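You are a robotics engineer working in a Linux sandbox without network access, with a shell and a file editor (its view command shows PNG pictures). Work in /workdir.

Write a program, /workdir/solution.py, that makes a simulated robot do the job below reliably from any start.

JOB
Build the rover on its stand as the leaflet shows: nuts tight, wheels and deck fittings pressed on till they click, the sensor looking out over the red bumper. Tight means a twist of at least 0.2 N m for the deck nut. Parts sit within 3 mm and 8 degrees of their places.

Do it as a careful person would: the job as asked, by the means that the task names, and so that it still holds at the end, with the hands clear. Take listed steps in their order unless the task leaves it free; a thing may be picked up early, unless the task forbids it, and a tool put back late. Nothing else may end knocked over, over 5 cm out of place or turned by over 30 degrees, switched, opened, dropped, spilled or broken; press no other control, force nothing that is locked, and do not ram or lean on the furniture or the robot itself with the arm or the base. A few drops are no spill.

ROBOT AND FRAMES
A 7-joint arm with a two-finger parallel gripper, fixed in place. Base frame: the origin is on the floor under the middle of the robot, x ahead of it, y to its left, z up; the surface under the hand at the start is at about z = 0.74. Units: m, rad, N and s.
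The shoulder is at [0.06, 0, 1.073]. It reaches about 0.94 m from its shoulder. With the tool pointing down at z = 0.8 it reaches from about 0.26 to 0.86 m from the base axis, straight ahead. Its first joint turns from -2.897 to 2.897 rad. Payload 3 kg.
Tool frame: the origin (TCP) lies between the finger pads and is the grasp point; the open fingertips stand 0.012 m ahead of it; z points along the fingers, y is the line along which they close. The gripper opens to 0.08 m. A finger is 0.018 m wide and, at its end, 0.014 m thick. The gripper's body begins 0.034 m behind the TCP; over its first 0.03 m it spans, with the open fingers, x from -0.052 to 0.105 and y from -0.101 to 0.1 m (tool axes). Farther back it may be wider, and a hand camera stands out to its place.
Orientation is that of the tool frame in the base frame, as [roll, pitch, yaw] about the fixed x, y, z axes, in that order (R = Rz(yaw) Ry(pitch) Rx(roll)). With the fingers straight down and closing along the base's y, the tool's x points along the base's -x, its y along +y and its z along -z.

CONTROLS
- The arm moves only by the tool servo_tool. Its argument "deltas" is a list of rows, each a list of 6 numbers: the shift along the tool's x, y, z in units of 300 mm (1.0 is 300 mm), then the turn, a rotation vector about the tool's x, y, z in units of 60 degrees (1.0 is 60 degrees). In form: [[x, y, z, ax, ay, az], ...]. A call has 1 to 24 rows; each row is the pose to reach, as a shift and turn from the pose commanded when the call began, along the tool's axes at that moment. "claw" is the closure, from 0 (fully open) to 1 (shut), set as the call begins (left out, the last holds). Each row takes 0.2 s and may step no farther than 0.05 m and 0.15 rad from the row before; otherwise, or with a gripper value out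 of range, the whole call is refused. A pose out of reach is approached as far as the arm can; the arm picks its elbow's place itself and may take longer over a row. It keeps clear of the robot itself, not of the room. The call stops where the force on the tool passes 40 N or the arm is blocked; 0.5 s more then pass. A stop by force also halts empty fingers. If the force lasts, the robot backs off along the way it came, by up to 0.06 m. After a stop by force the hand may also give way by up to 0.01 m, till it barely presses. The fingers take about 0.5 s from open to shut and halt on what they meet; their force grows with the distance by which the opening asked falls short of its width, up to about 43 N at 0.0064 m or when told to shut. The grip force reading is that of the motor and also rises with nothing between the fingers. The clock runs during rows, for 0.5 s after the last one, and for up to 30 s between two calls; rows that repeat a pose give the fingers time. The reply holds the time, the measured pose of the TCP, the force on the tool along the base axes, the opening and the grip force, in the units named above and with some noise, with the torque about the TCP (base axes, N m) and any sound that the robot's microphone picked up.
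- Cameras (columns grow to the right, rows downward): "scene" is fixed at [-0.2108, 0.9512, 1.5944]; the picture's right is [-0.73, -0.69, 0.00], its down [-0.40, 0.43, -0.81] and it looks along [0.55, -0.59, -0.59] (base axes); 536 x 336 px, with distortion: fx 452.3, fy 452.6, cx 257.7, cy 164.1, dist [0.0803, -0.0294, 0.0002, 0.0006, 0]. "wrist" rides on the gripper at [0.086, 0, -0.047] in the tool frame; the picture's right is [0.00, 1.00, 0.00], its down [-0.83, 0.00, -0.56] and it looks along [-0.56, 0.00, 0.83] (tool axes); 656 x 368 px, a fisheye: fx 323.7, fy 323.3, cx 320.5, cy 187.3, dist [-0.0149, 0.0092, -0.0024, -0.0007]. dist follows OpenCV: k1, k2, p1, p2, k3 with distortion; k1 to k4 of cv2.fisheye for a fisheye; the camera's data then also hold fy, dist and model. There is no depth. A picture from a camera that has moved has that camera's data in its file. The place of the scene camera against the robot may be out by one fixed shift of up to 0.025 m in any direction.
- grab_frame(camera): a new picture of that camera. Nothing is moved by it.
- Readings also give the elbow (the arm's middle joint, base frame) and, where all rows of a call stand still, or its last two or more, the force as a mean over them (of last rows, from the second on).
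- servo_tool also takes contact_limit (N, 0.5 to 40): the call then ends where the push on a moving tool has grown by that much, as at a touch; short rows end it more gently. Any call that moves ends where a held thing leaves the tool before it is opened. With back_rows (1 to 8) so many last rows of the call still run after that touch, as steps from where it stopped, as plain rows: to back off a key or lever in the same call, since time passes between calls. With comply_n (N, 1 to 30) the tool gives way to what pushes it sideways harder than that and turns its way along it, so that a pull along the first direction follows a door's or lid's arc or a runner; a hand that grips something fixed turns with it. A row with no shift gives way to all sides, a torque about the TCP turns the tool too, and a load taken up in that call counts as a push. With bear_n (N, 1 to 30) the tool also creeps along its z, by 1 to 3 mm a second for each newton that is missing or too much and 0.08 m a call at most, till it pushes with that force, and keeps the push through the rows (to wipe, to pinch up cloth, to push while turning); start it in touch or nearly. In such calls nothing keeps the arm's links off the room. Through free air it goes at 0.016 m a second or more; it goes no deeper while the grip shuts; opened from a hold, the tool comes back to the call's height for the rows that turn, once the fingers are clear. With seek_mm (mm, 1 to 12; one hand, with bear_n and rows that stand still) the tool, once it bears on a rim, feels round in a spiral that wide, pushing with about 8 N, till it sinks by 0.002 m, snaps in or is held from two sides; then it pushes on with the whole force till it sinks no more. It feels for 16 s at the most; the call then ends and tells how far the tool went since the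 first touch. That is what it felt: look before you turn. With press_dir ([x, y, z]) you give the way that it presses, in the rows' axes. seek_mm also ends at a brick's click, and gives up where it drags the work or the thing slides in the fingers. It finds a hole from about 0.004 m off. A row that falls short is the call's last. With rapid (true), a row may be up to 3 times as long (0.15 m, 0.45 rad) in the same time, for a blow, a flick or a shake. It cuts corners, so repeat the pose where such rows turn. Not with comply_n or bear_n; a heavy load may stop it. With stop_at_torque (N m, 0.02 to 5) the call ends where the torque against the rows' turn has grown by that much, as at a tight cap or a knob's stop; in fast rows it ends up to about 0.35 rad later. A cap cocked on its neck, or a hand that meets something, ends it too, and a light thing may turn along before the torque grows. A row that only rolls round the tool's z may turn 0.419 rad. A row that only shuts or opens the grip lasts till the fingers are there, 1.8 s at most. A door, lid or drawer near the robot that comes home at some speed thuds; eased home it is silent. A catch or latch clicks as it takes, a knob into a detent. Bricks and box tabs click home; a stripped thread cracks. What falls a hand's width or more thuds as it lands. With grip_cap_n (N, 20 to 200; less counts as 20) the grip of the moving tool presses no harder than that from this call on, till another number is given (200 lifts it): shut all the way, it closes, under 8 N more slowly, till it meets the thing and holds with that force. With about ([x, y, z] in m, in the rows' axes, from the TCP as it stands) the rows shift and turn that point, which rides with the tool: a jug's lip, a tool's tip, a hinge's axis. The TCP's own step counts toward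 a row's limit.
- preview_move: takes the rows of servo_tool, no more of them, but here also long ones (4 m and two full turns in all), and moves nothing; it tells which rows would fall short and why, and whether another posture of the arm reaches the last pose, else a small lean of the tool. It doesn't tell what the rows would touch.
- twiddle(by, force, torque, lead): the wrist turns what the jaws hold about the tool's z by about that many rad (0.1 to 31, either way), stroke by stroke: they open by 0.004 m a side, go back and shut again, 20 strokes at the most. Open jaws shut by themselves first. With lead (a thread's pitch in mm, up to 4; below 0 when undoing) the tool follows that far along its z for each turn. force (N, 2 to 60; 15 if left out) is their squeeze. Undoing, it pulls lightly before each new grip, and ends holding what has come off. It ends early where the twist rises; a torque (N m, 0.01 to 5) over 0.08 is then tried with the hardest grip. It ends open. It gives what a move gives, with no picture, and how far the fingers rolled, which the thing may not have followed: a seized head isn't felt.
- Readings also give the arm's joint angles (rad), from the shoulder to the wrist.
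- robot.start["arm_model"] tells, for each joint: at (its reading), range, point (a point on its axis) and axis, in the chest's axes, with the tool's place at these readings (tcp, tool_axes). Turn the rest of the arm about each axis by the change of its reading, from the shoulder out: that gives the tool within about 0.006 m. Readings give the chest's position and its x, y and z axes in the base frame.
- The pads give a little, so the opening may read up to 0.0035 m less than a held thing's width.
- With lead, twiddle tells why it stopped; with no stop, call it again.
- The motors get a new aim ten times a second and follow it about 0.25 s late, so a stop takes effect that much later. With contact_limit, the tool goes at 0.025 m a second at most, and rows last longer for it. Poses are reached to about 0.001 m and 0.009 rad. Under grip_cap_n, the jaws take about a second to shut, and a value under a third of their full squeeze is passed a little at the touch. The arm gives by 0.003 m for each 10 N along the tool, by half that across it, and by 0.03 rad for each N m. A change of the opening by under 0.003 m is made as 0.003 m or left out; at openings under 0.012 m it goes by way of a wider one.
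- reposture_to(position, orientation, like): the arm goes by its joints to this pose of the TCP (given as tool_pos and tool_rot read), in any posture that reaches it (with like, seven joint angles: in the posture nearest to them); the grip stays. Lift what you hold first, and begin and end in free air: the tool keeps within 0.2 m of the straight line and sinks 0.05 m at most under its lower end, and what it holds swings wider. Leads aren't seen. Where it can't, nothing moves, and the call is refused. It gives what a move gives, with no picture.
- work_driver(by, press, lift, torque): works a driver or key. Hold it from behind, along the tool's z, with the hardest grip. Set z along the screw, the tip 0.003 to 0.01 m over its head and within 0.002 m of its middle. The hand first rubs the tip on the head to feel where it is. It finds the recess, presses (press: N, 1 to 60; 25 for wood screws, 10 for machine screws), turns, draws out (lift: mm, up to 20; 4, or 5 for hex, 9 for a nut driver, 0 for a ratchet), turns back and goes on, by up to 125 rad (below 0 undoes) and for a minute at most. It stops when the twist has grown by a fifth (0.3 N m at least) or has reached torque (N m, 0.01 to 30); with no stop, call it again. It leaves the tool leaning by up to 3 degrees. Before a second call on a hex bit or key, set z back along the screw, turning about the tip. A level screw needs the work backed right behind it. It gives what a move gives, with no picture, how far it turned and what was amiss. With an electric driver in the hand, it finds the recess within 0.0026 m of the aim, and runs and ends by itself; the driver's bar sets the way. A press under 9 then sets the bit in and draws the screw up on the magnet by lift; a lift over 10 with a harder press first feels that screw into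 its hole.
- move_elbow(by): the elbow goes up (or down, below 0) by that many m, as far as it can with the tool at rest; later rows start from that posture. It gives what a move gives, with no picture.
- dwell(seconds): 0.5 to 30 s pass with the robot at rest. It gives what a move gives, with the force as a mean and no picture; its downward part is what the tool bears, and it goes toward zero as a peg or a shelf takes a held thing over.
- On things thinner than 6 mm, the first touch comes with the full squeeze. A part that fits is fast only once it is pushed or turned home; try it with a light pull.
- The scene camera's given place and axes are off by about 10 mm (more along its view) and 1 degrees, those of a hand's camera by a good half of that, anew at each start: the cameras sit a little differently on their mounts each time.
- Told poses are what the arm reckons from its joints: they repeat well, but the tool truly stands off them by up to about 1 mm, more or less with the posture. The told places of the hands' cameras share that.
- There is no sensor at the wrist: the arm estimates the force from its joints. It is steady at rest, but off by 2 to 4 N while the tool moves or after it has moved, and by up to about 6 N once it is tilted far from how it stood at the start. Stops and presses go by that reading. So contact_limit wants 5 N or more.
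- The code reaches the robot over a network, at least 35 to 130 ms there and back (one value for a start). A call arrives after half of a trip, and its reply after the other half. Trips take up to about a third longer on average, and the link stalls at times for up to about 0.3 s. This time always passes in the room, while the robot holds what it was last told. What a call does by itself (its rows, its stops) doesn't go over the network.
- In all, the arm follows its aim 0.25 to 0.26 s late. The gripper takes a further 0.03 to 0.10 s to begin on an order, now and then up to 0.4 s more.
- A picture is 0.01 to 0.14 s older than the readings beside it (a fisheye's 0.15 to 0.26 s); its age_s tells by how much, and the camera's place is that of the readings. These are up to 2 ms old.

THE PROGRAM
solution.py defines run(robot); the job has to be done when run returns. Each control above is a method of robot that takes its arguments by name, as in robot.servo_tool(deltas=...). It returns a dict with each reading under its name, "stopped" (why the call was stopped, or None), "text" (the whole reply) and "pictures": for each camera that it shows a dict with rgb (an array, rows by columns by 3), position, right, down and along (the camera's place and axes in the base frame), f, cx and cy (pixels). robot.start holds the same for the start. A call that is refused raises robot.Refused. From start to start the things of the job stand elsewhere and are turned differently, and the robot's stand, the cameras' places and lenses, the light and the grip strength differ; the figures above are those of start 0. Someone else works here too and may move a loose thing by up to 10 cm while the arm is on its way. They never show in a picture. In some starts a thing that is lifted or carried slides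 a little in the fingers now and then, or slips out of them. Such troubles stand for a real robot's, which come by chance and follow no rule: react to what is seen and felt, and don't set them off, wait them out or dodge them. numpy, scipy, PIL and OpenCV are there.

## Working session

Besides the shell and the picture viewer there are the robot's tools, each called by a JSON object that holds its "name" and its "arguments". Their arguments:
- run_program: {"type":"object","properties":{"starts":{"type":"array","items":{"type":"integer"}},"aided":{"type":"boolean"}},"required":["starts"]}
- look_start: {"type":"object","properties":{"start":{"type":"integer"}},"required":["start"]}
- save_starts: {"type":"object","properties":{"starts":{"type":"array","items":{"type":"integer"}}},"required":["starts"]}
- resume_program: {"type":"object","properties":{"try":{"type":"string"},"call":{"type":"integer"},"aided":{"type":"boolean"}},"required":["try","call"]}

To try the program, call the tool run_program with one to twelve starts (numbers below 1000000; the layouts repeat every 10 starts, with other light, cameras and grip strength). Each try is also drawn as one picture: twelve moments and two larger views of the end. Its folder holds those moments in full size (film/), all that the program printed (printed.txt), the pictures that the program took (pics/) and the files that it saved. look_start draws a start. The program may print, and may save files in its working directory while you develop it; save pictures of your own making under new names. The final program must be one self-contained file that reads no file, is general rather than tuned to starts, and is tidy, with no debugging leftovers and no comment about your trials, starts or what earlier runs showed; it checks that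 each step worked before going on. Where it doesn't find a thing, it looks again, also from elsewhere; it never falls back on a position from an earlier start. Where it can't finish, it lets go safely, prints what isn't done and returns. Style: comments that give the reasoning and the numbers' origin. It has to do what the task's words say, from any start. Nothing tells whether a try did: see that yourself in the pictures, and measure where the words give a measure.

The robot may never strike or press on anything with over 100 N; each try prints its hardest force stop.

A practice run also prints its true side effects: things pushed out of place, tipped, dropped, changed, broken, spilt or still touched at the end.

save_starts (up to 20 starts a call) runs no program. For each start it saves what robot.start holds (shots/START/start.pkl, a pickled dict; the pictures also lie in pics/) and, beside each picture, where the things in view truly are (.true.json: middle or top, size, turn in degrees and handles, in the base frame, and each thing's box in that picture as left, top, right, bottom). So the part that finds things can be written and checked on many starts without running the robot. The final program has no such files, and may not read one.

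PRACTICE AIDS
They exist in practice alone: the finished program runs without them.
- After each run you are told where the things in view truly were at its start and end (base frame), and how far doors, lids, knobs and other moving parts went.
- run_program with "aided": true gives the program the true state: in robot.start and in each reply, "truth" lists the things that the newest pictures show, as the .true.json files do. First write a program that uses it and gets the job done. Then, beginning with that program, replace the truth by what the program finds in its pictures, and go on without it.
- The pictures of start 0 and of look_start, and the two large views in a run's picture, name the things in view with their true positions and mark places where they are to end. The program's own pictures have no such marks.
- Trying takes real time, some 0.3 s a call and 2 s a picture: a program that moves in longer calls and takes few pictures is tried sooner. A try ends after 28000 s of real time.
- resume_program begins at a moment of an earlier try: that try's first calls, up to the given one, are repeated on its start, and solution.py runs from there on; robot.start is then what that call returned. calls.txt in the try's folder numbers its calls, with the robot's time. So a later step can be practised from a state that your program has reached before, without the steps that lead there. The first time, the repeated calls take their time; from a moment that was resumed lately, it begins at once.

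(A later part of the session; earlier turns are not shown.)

View /workdir/v/m0.png

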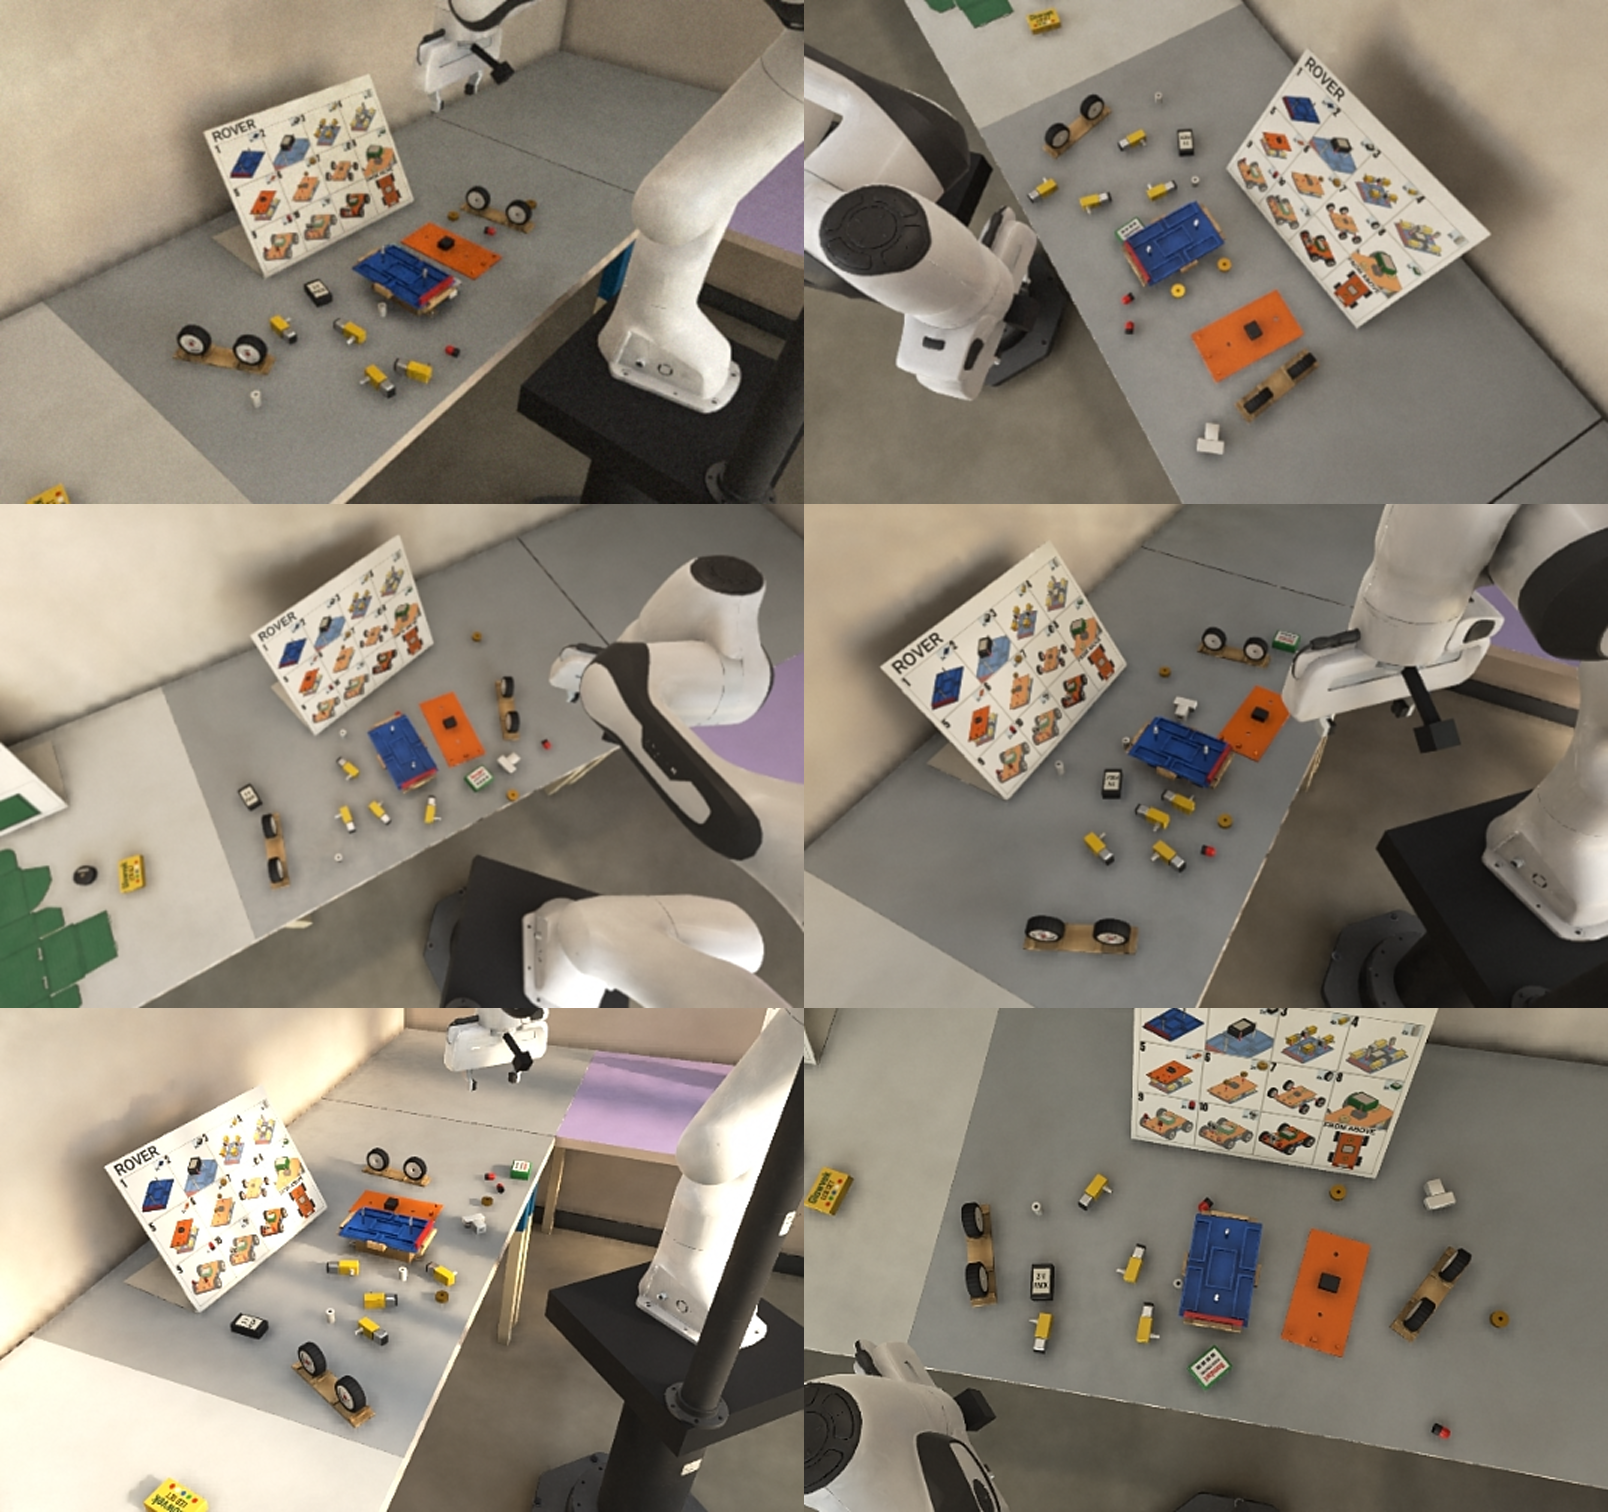

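View /workdir/v/m1.png

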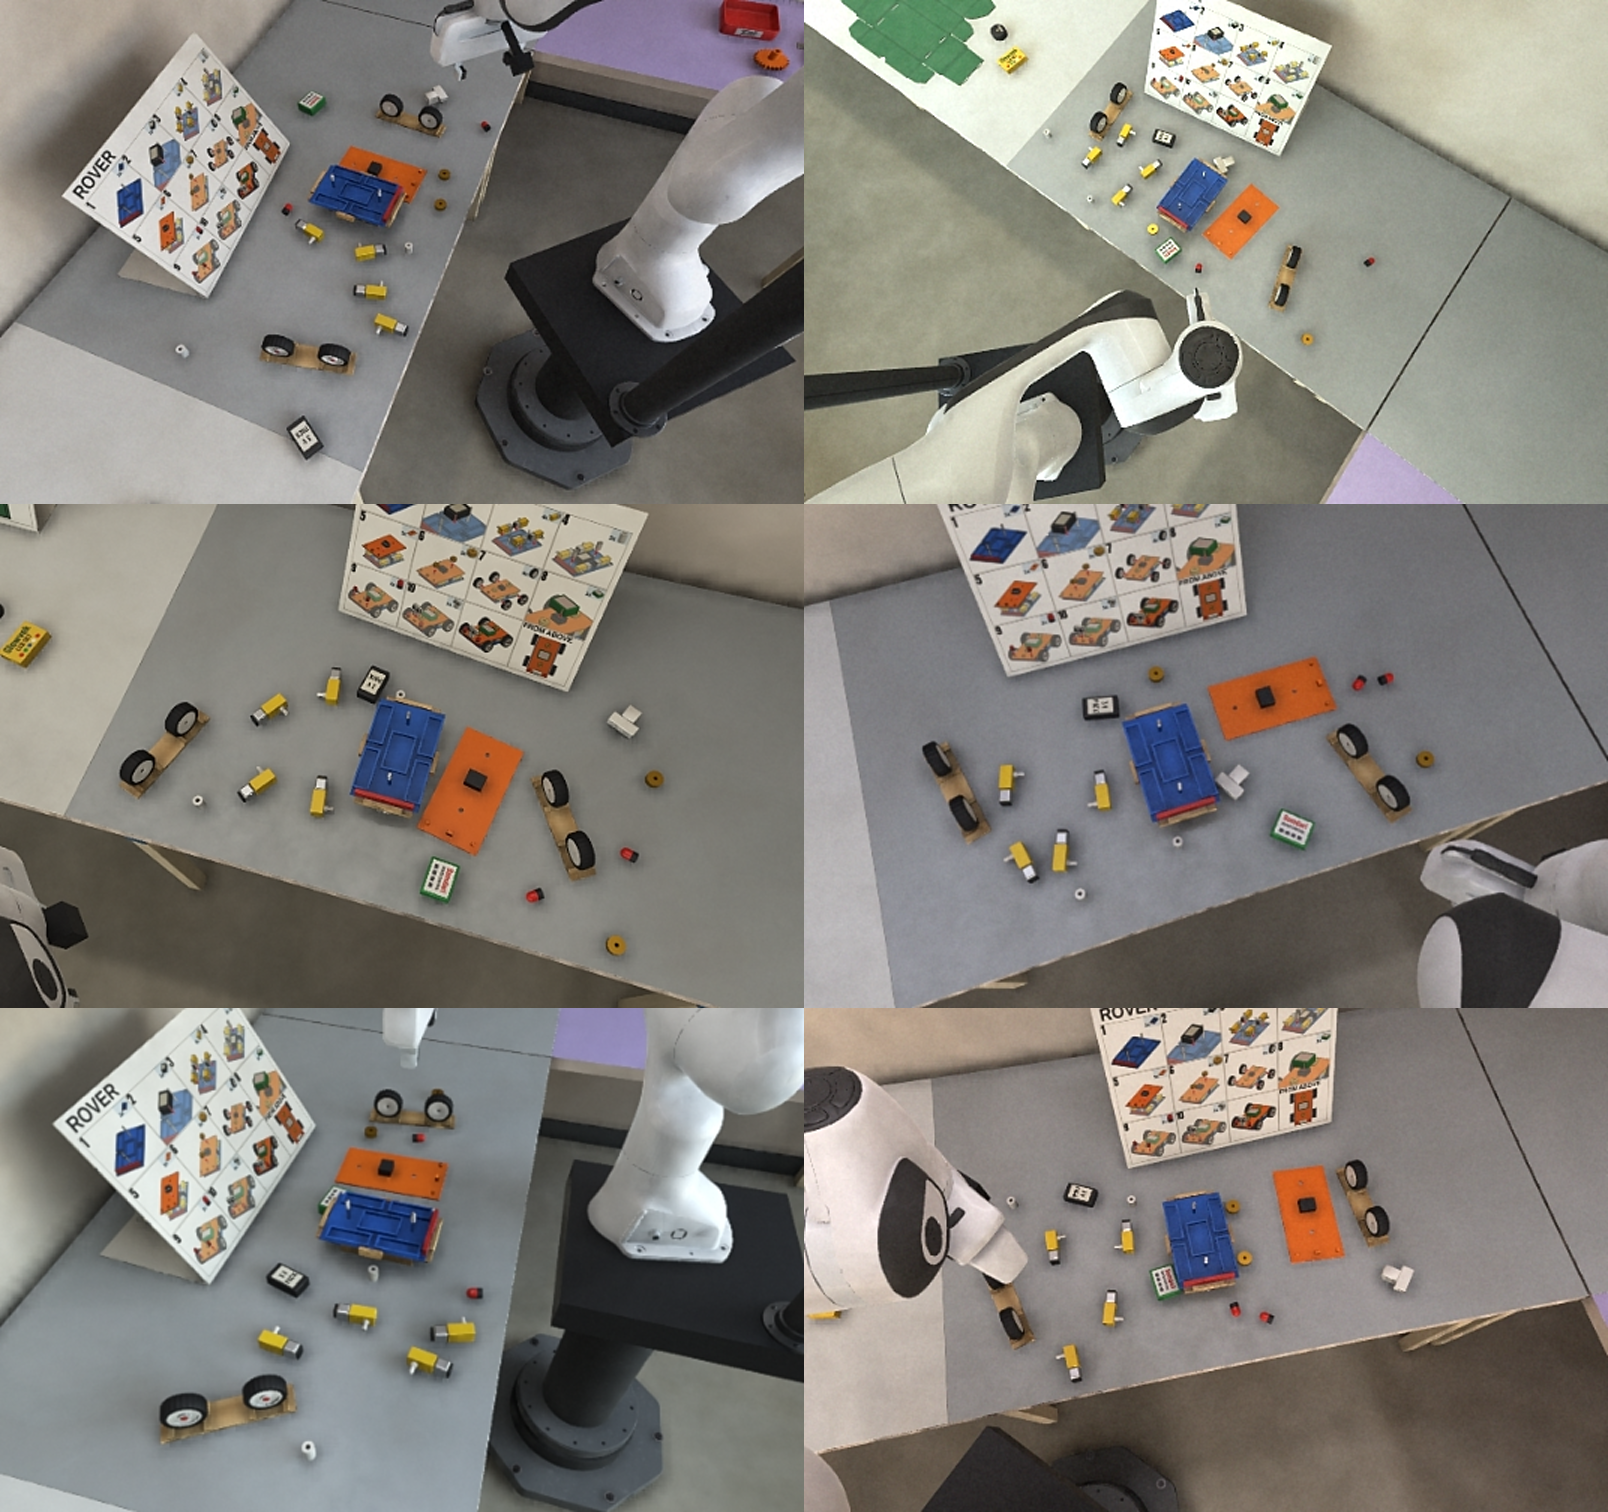

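```bash
mkdir -p /workdir/dev; cd /workdir; cat > dev/base.py <<'EOF'
import numpy as np, cv2, pickle, time
from scipy.spatial.transform import Rotation as Rot
def rpy(a): return Rot.from_euler('xyz',a).as_matrix()
def rv(v): return Rot.from_rotvec(v).as_matrix()
def Rz(a): return rv([0,0,a])
DOWN=np.diag([-1.,1,-1])
def down(yaw,tilt=0): return Rz(yaw)@rv([0,tilt,0])@DOWN
CP=np.array([0.086,0,-0.047]); CR=np.array([[0,1,0],[-0.8272,0,-0.5619],[-0.5619,0,0.8272]]).T
def ray(cam,uv):
    uv=np.asarray(uv,float).reshape(-1,1,2)
    K=np.array([[cam['f'],0,cam['cx']],[0,cam['fy'],cam['cy']],[0,0,1]])
    if cam['model']=='fisheye': n=cv2.fisheye.undistortPoints(uv,K,np.array(cam['dist'],float))
    else: n=cv2.undistortPoints(uv,K,np.array(cam['dist'],float))
    n=n.reshape(-1,2)
    d=n[:,:1]*np.array(cam['right'])+n[:,1:]*np.array(cam['down'])+np.array(cam['along'])
    return d/np.linalg.norm(d,axis=1,keepdims=True)
def onz(cam,uv,z):
    d=ray(cam,uv); p=np.array(cam['position'])
    return p+d*((z-p[2])/d[:,2:])
def tri(obs):
    A=np.zeros((3,3));b=np.zeros(3)
    for cam,uv in obs:
        d=ray(cam,uv)[0];M=np.eye(3)-np.outer(d,d);A+=M;b+=M@np.array(cam['position'])
    return np.linalg.solve(A,b)
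class Arm:
    def __init__(s,robot):
        s.r=robot; s.last=robot.start; s.sync(); s.log=[]
    def sync(s):
        s.p=np.array(s.last['tool_pos'],float); s.R=rpy(s.last['tool_rot'])
    def go(s,p,R=None,step=0.045,rstep=0.14,**kw):
        p=np.array(p,float); R=s.R if R is None else R
        w=Rot.from_matrix(s.R.T@R).as_rotvec()
        n=max(1,int(np.ceil(max(np.linalg.norm(p-s.p)/step,np.linalg.norm(w)/rstep))))
        P=[(s.p+(p-s.p)*k/n,s.R@rv(w*k/n)) for k in range(1,n+1)]
        for i in range(0,n,20):
            rows=[list(s.R.T@(a-s.p)/0.3)+list(Rot.from_matrix(s.R.T@b).as_rotvec()/np.radians(60)) for a,b in P[i:i+20]]
            s.last=s.r.servo_tool(deltas=rows,**kw)
            s.p,s.R=P[i:i+20][-1]
            if s.last['stopped']:
                print('STOP',s.last['stopped']); s.sync(); break
        return s.last
    def cam(s,pos,look,up):
        # put the camera at pos looking at look with the picture's "down" toward up
        a=np.array(look,float)-pos;a/=np.linalg.norm(a)
        d=np.array(up,float);d-=a*(a@d);d/=np.linalg.norm(d)
        R=np.stack([np.cross(d,a),d,a],1)@CR.T
        U,_,V=np.linalg.svd(R);R=U@V
        return s.go(np.array(pos)-R@CP,R)
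    def snap(s,name='',cam='wrist'):
        r=s.r.grab_frame(camera=cam); s.log.append((name,r,s.last)); 
        pickle.dump(s.log,open('log.pkl','wb'))
        return r
EOF
python3 -c "
import sys; sys.path.insert(0,'dev')
from base import *
d=pickle.load(open('shots/0/start.pkl','rb'))
S,W=d['pictures']['scene'],d['pictures']['wrist']
f=lambda *a:np.array(a)/2.5
print(tri([(S,f(441,463)),(W,f(1236,494))]), tri([(S,f(690,337)),(W,f(593,468))]))
print(onz(W,f(1236,494),.74),onz(W,f(593,468),.74))
print('panel 4',tri([(S,f(605,195)),(W,f(668,838))]),'panel 3',tri([(S,f(546,220)),(W,f(852,848))]),'above',tri([(S,f(648,316)),(W,f(683,548))]))
print('studs',tri([(S,f(638,411)),(W,f(1140,282))]),tri([(S,f(708,450)),(W,f(1173,42))]))
print('corner',tri([(S,f(586,448)),(W,f(1193,314))]),tri([(S,f(652,408)),(W,f(1003,310))]))
"
```

```text
[0.69504276 0.34160246 0.73527245] [ 0.68498626 -0.10111134  0.71644703]
[[0.68624885 0.3352032  0.74      ]] [[ 0.66547247 -0.09419479  0.74      ]]
panel 4 [ 0.7925153  -0.03913891  0.92322478] panel 3 [0.79967125 0.06316342 0.92231428] above [ 0.70803614 -0.03663658  0.77003484]
studs [0.51199942 0.1879989  0.82371202] [0.40380585 0.18765187 0.82524649]
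corner [0.54319781 0.24236814 0.78313937] [0.54249609 0.13408562 0.78593411]
```

```bash
cd /workdir; cat > dev/e1.py <<'EOF'
def run(robot):
    a=Arm(robot)
    t=time.time()
    for (x,z),el in [((0.795,0.935),35),((0.752,0.86),40),((0.71,0.785),50)]:
        ys=[0.275,0.17,0.065,-0.04]
        if z==0.86: ys=ys[::-1]
        for y in ys:
            e=np.radians(el); d=np.array([np.cos(e),0,-np.sin(e)])
            look=np.array([x,y,z])
            a.cam(look-0.15*d,look,[0,0,1] )
            a.snap('leaf')
    a.go([0.5,0.0,1.0],DOWN)
    # close looks
    for name,look in [('chassis',[0.45,0.188,0.785]),('deck',[0.43,-0.001,0.745]),('sensor',[0.39,0.12,0.75]),('ctl',[0.545,0.13,0.75]),('motor',[0.453,0.334,0.751]),('wheel',[0.434,-0.176,0.773]),('nut',[0.5,-0.1,0.747])]:
        look=np.array(look)
        for d in [(0.35,0,-0.94),(0.6,0.3,-0.75),(0.6,-0.3,-0.75)]:
            d=np.array(d)
            a.cam(look-0.2*d,look,[1,0,0])
            a.snap(name)
    print(time.time()-t,a.last['text'])
EOF
cat dev/base.py dev/e1.py > solution.py
```

```text
(no output)
```

{"name": "run_program", "arguments": {"starts": [0], "aided": true}}

```text
start 0: the program ran to its end; ended at 59 s after 67 calls; force stops 0; side effects: none; picture: runs/003_start0/film.png
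truly, at the start (base frame, m): power pack middle [0.572, 0.292, 0.749], turned -106.0 degrees; drive motor middle [0.453, 0.334, 0.751], turned 4.0 degrees; drive motor middle [0.331, 0.385, 0.751], turned 172.0 degrees; drive motor middle [0.312, 0.313, 0.751], turned 19.0 degrees; drive motor middle [0.537, 0.397, 0.751], turned 173.0 degrees; rover deck middle [0.481, -0.001, 0.75], turned -89.0 degrees; spacer middle [0.448, 0.245, 0.751], turned -12.0 degrees; spacer middle [0.448, 0.537, 0.751], turned -49.0 degrees; rover wheel middle [0.524, 0.487, 0.773], turned 30.0 degrees; rover wheel middle [0.434, -0.176, 0.773], turned 8.0 degrees; rover wheel middle [0.61, 0.537, 0.773], turned 30.0 degrees; rover wheel middle [0.533, -0.163, 0.773], turned 8.0 degrees; deck nut middle [0.549, -0.097, 0.747], turned -8.0 degrees; beacon light middle [0.29, 0.238, 0.748], turned 14.0 degrees; deck nut middle [0.451, -0.256, 0.747], turned -37.0 degrees; beacon light middle [0.456, -0.106, 0.748], turned -161.0 degrees
truly, at the end (base frame, m): power pack middle [0.572, 0.292, 0.749], turned -106.0 degrees; drive motor middle [0.453, 0.334, 0.751], turned 4.0 degrees; drive motor middle [0.331, 0.385, 0.751], turned 172.0 degrees; drive motor middle [0.312, 0.313, 0.751], turned 19.0 degrees; drive motor middle [0.537, 0.397, 0.751], turned 173.0 degrees; rover deck middle [0.481, -0.001, 0.75], turned -89.0 degrees; spacer middle [0.448, 0.245, 0.751], turned -12.0 degrees; spacer middle [0.448, 0.537, 0.751], turned -49.0 degrees; rover wheel middle [0.524, 0.487, 0.773], turned 30.0 degrees; rover wheel middle [0.434, -0.176, 0.773], turned 8.0 degrees; rover wheel middle [0.61, 0.537, 0.773], turned 30.0 degrees; rover wheel middle [0.533, -0.163, 0.773],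 turned 8.0 degrees; deck nut middle [0.549, -0.097, 0.747], turned -8.0 degrees; beacon light middle [0.29, 0.238, 0.748], turned 14.0 degrees; deck nut middle [0.451, -0.256, 0.747], turned -37.0 degrees; beacon light middle [0.456, -0.106, 0.748], turned -161.0 degrees
106.39757680892944 clock: 59.0
tool_pos: [0.4676, -0.0561, 0.8561]
tool_rot: [-2.761, 0.04, -3.122]
force: [2.4, -4.9, 0.6]
wrist_torque: [0.39, -0.02, 0.17]
grip_width: 0.08
grasp_force: 0.1
joint angles: [-1.632, -0.586, 1.805, 2.704, 0.538, 0.372, -0.314]
elbow: [0.1521, 0.185, 1.326]
joints allow a turn about the tool's z of: [2.793, -4.189]
chest position: [0.0001, 0.0001, 1.0731]
chest axes: [[1.0, 0.0001, 0.0], [-0.0001, 1.0, 0.0], [0.0, 0.0, 1.0]]
```

```bash
cd /workdir; ls runs/003_start0 runs/003_start0/pics | head -40; head -20 runs/003_start0/calls.txt; cat > dev/mont.py <<'EOF'
import sys,pickle,cv2,numpy as np
def mont(ims,cols,out,sc=1,rot=False,labels=None):
    o=[]
    for i,im in enumerate(ims):
        im=np.ascontiguousarray(im[::-1,::-1] if rot else im)
        im=cv2.resize(im,None,fx=sc,fy=sc,interpolation=cv2.INTER_CUBIC)
        if labels: cv2.putText(im,str(labels[i]),(4,16),0,0.55,(255,0,255),2)
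        o.append(im)
    h=max(i.shape[0] for i in o);w=max(i.shape[1] for i in o)
    o=[cv2.copyMakeBorder(i,0,h-i.shape[0],0,w-i.shape[1],0) for i in o]
    while len(o)%cols:o.append(o[0]*0)
    cv2.imwrite(out,np.vstack([np.hstack(o[i:i+cols]) for i in range(0,len(o),cols)])[:,:,::-1])
EOF
python3 -c "
import sys; sys.path.insert(0,'dev')
from mont import *
L=pickle.load(open('runs/003_start0/log.pkl','rb'))
print(L[0][1].keys(), L[0][1]['text'])
ims=[l[1]['pictures']['wrist']['rgb'] for l in L]
c=lambda i:i[30:340,150:500]
mont([c(i) for i in ims[:4]],2,'v/a.png',2.3,True)
mont([c(i) for i in ims[4:8][::-1]],2,'v/b.png',2.3,True)
mont([c(i) for i in ims[8:12]],2,'v/c.png',2.3,True)
"
```

```text
runs/003_start0:
calls.txt
film
film.png
log.pkl
pics
printed.txt
solution.py

runs/003_start0/pics:
000_scene.json
000_scene.png
000_wrist.json
000_wrist.png
002_wrist.json
002_wrist.png
005_wrist.json
005_wrist.png
007_wrist.json
007_wrist.png
009_wrist.json
009_wrist.png
011_wrist.json
011_wrist.png
014_wrist.json
014_wrist.png
016_wrist.json
016_wrist.png
018_wrist.json
018_wrist.png
020_wrist.json
020_wrist.png
022_wrist.json
022_wrist.png
025_wrist.json
025_wrist.png
027_wrist.json
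027_wrist.png
031_wrist.json
031_wrist.png
1 3.1 s servo_tool
2 3.2 s grab_frame
3 5.1 s servo_tool
4 5.2 s grab_frame
5 7.1 s servo_tool
6 7.1 s grab_frame
7 8.3 s servo_tool
8 8.3 s grab_frame
9 9.3 s servo_tool
10 9.4 s grab_frame
11 10.6 s servo_tool
12 10.6 s grab_frame
13 11.8 s servo_tool
14 11.8 s grab_frame
15 13.0 s servo_tool
16 13.1 s grab_frame
17 14.1 s servo_tool
18 14.1 s grab_frame
19 15.4 s servo_tool
20 15.5 s grab_frame
dict_keys(['stopped', 'text', 'taken', 'truth', 'pictures']) taken
```

View /workdir/v/a.png

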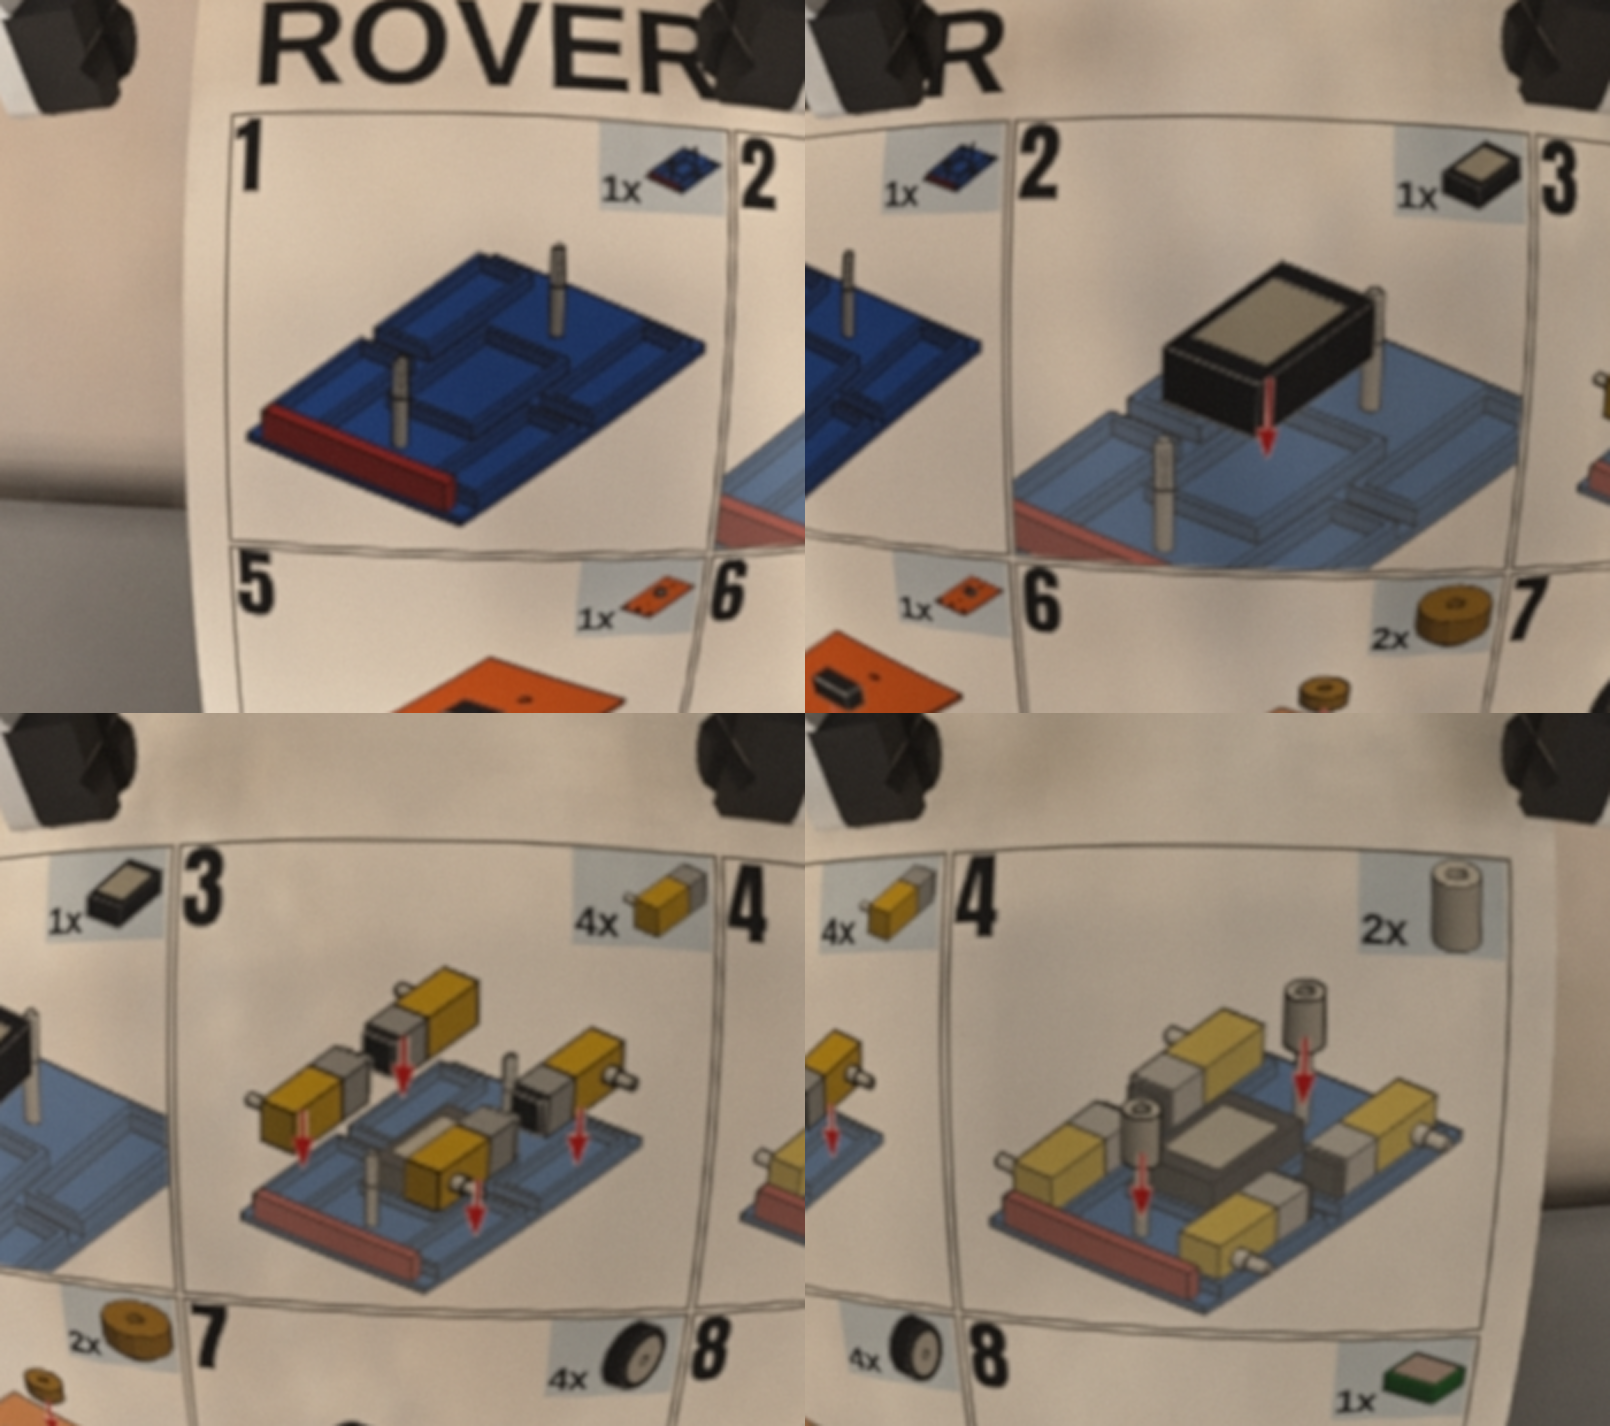

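View /workdir/v/b.png

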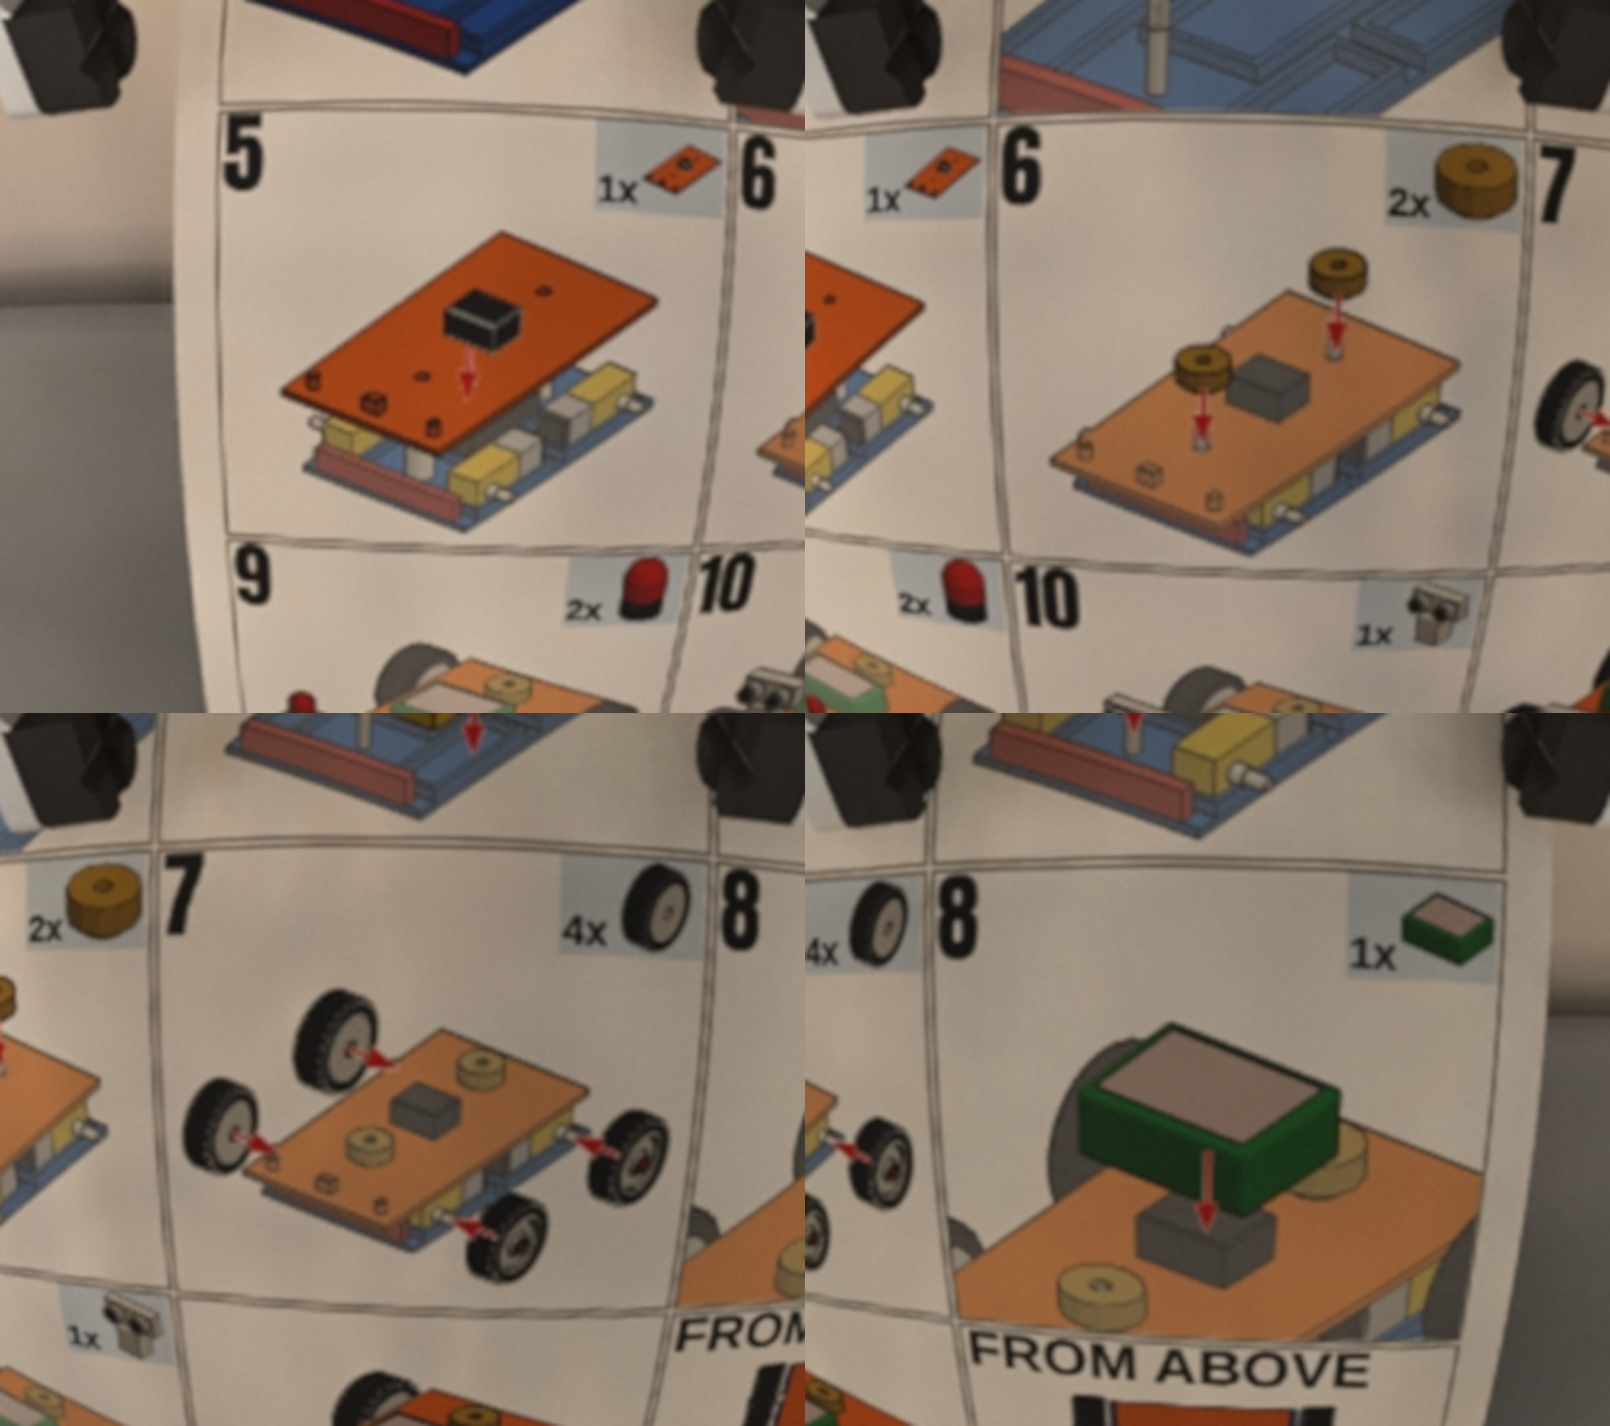

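View /workdir/v/c.png

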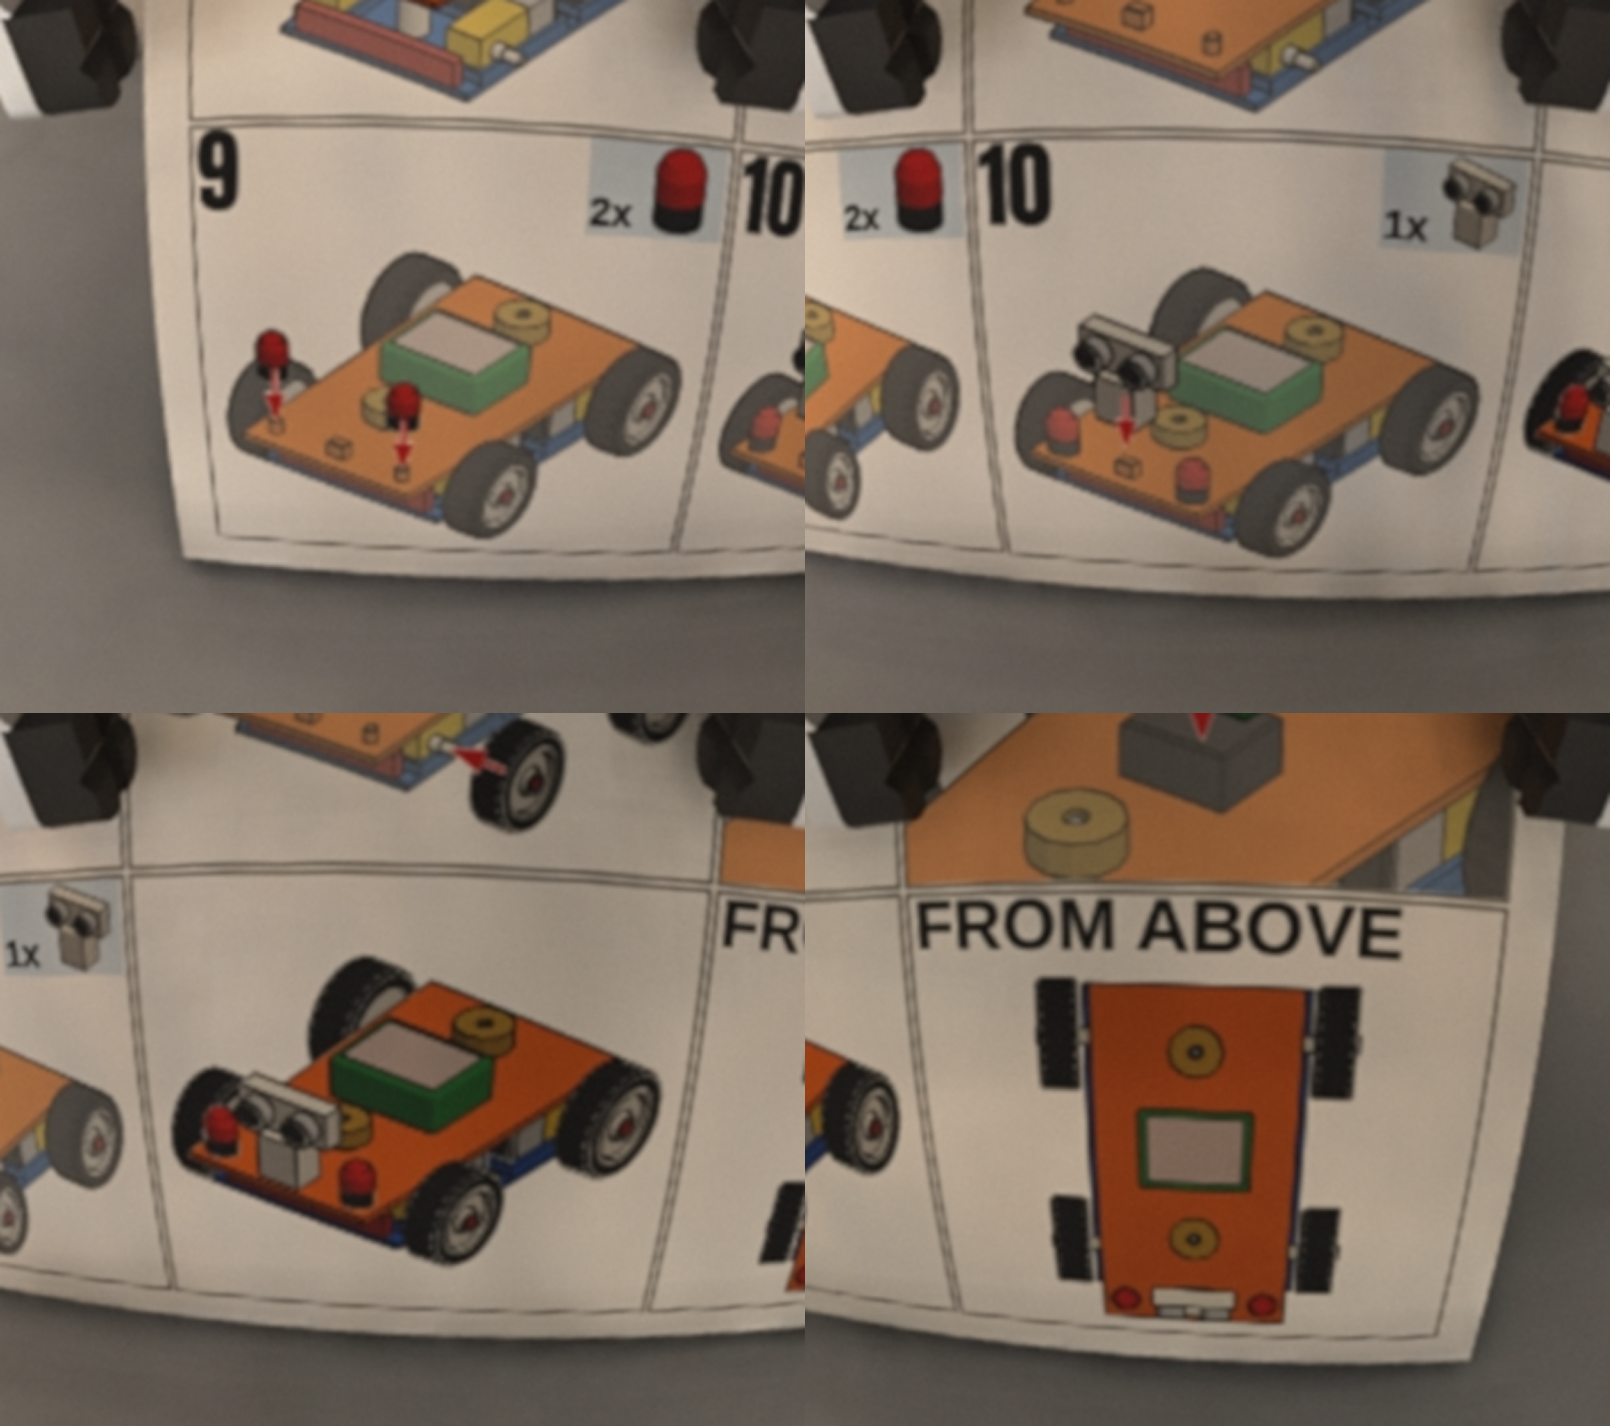

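```bash
cd /workdir; python3 -c "
import sys; sys.path.insert(0,'dev')
from mont import *
L=pickle.load(open('runs/003_start0/log.pkl','rb'))
ims=[l[1]['pictures']['wrist']['rgb'] for l in L]
c=lambda i:i[:,100:540]
mont([c(i) for i in ims[12:18]],3,'v/a.png',1.5,True)
c=lambda i:i[80:300,190:450]
mont([c(i) for i in ims[18:27]],3,'v/b.png',2,True)
mont([c(i) for i in ims[27:33]],3,'v/c.png',2,True)
names=set()
for l in L:
  for t in l[1]['truth']: names.add(t['name'])
print(names, L[20][1]['truth'][0])
"
```

```text
{'rover deck', 'beacon light', 'rover wheel', 'spacer', 'power pack', 'deck nut', 'drive motor'} {'name': 'power pack', 'centre': [0.572, 0.292, 0.749], 'size': [0.034, 0.058, 0.019], 'yaw': -106.0, 'tilt': 0, 'foot_top_z': [0.74, 0.759]}
```

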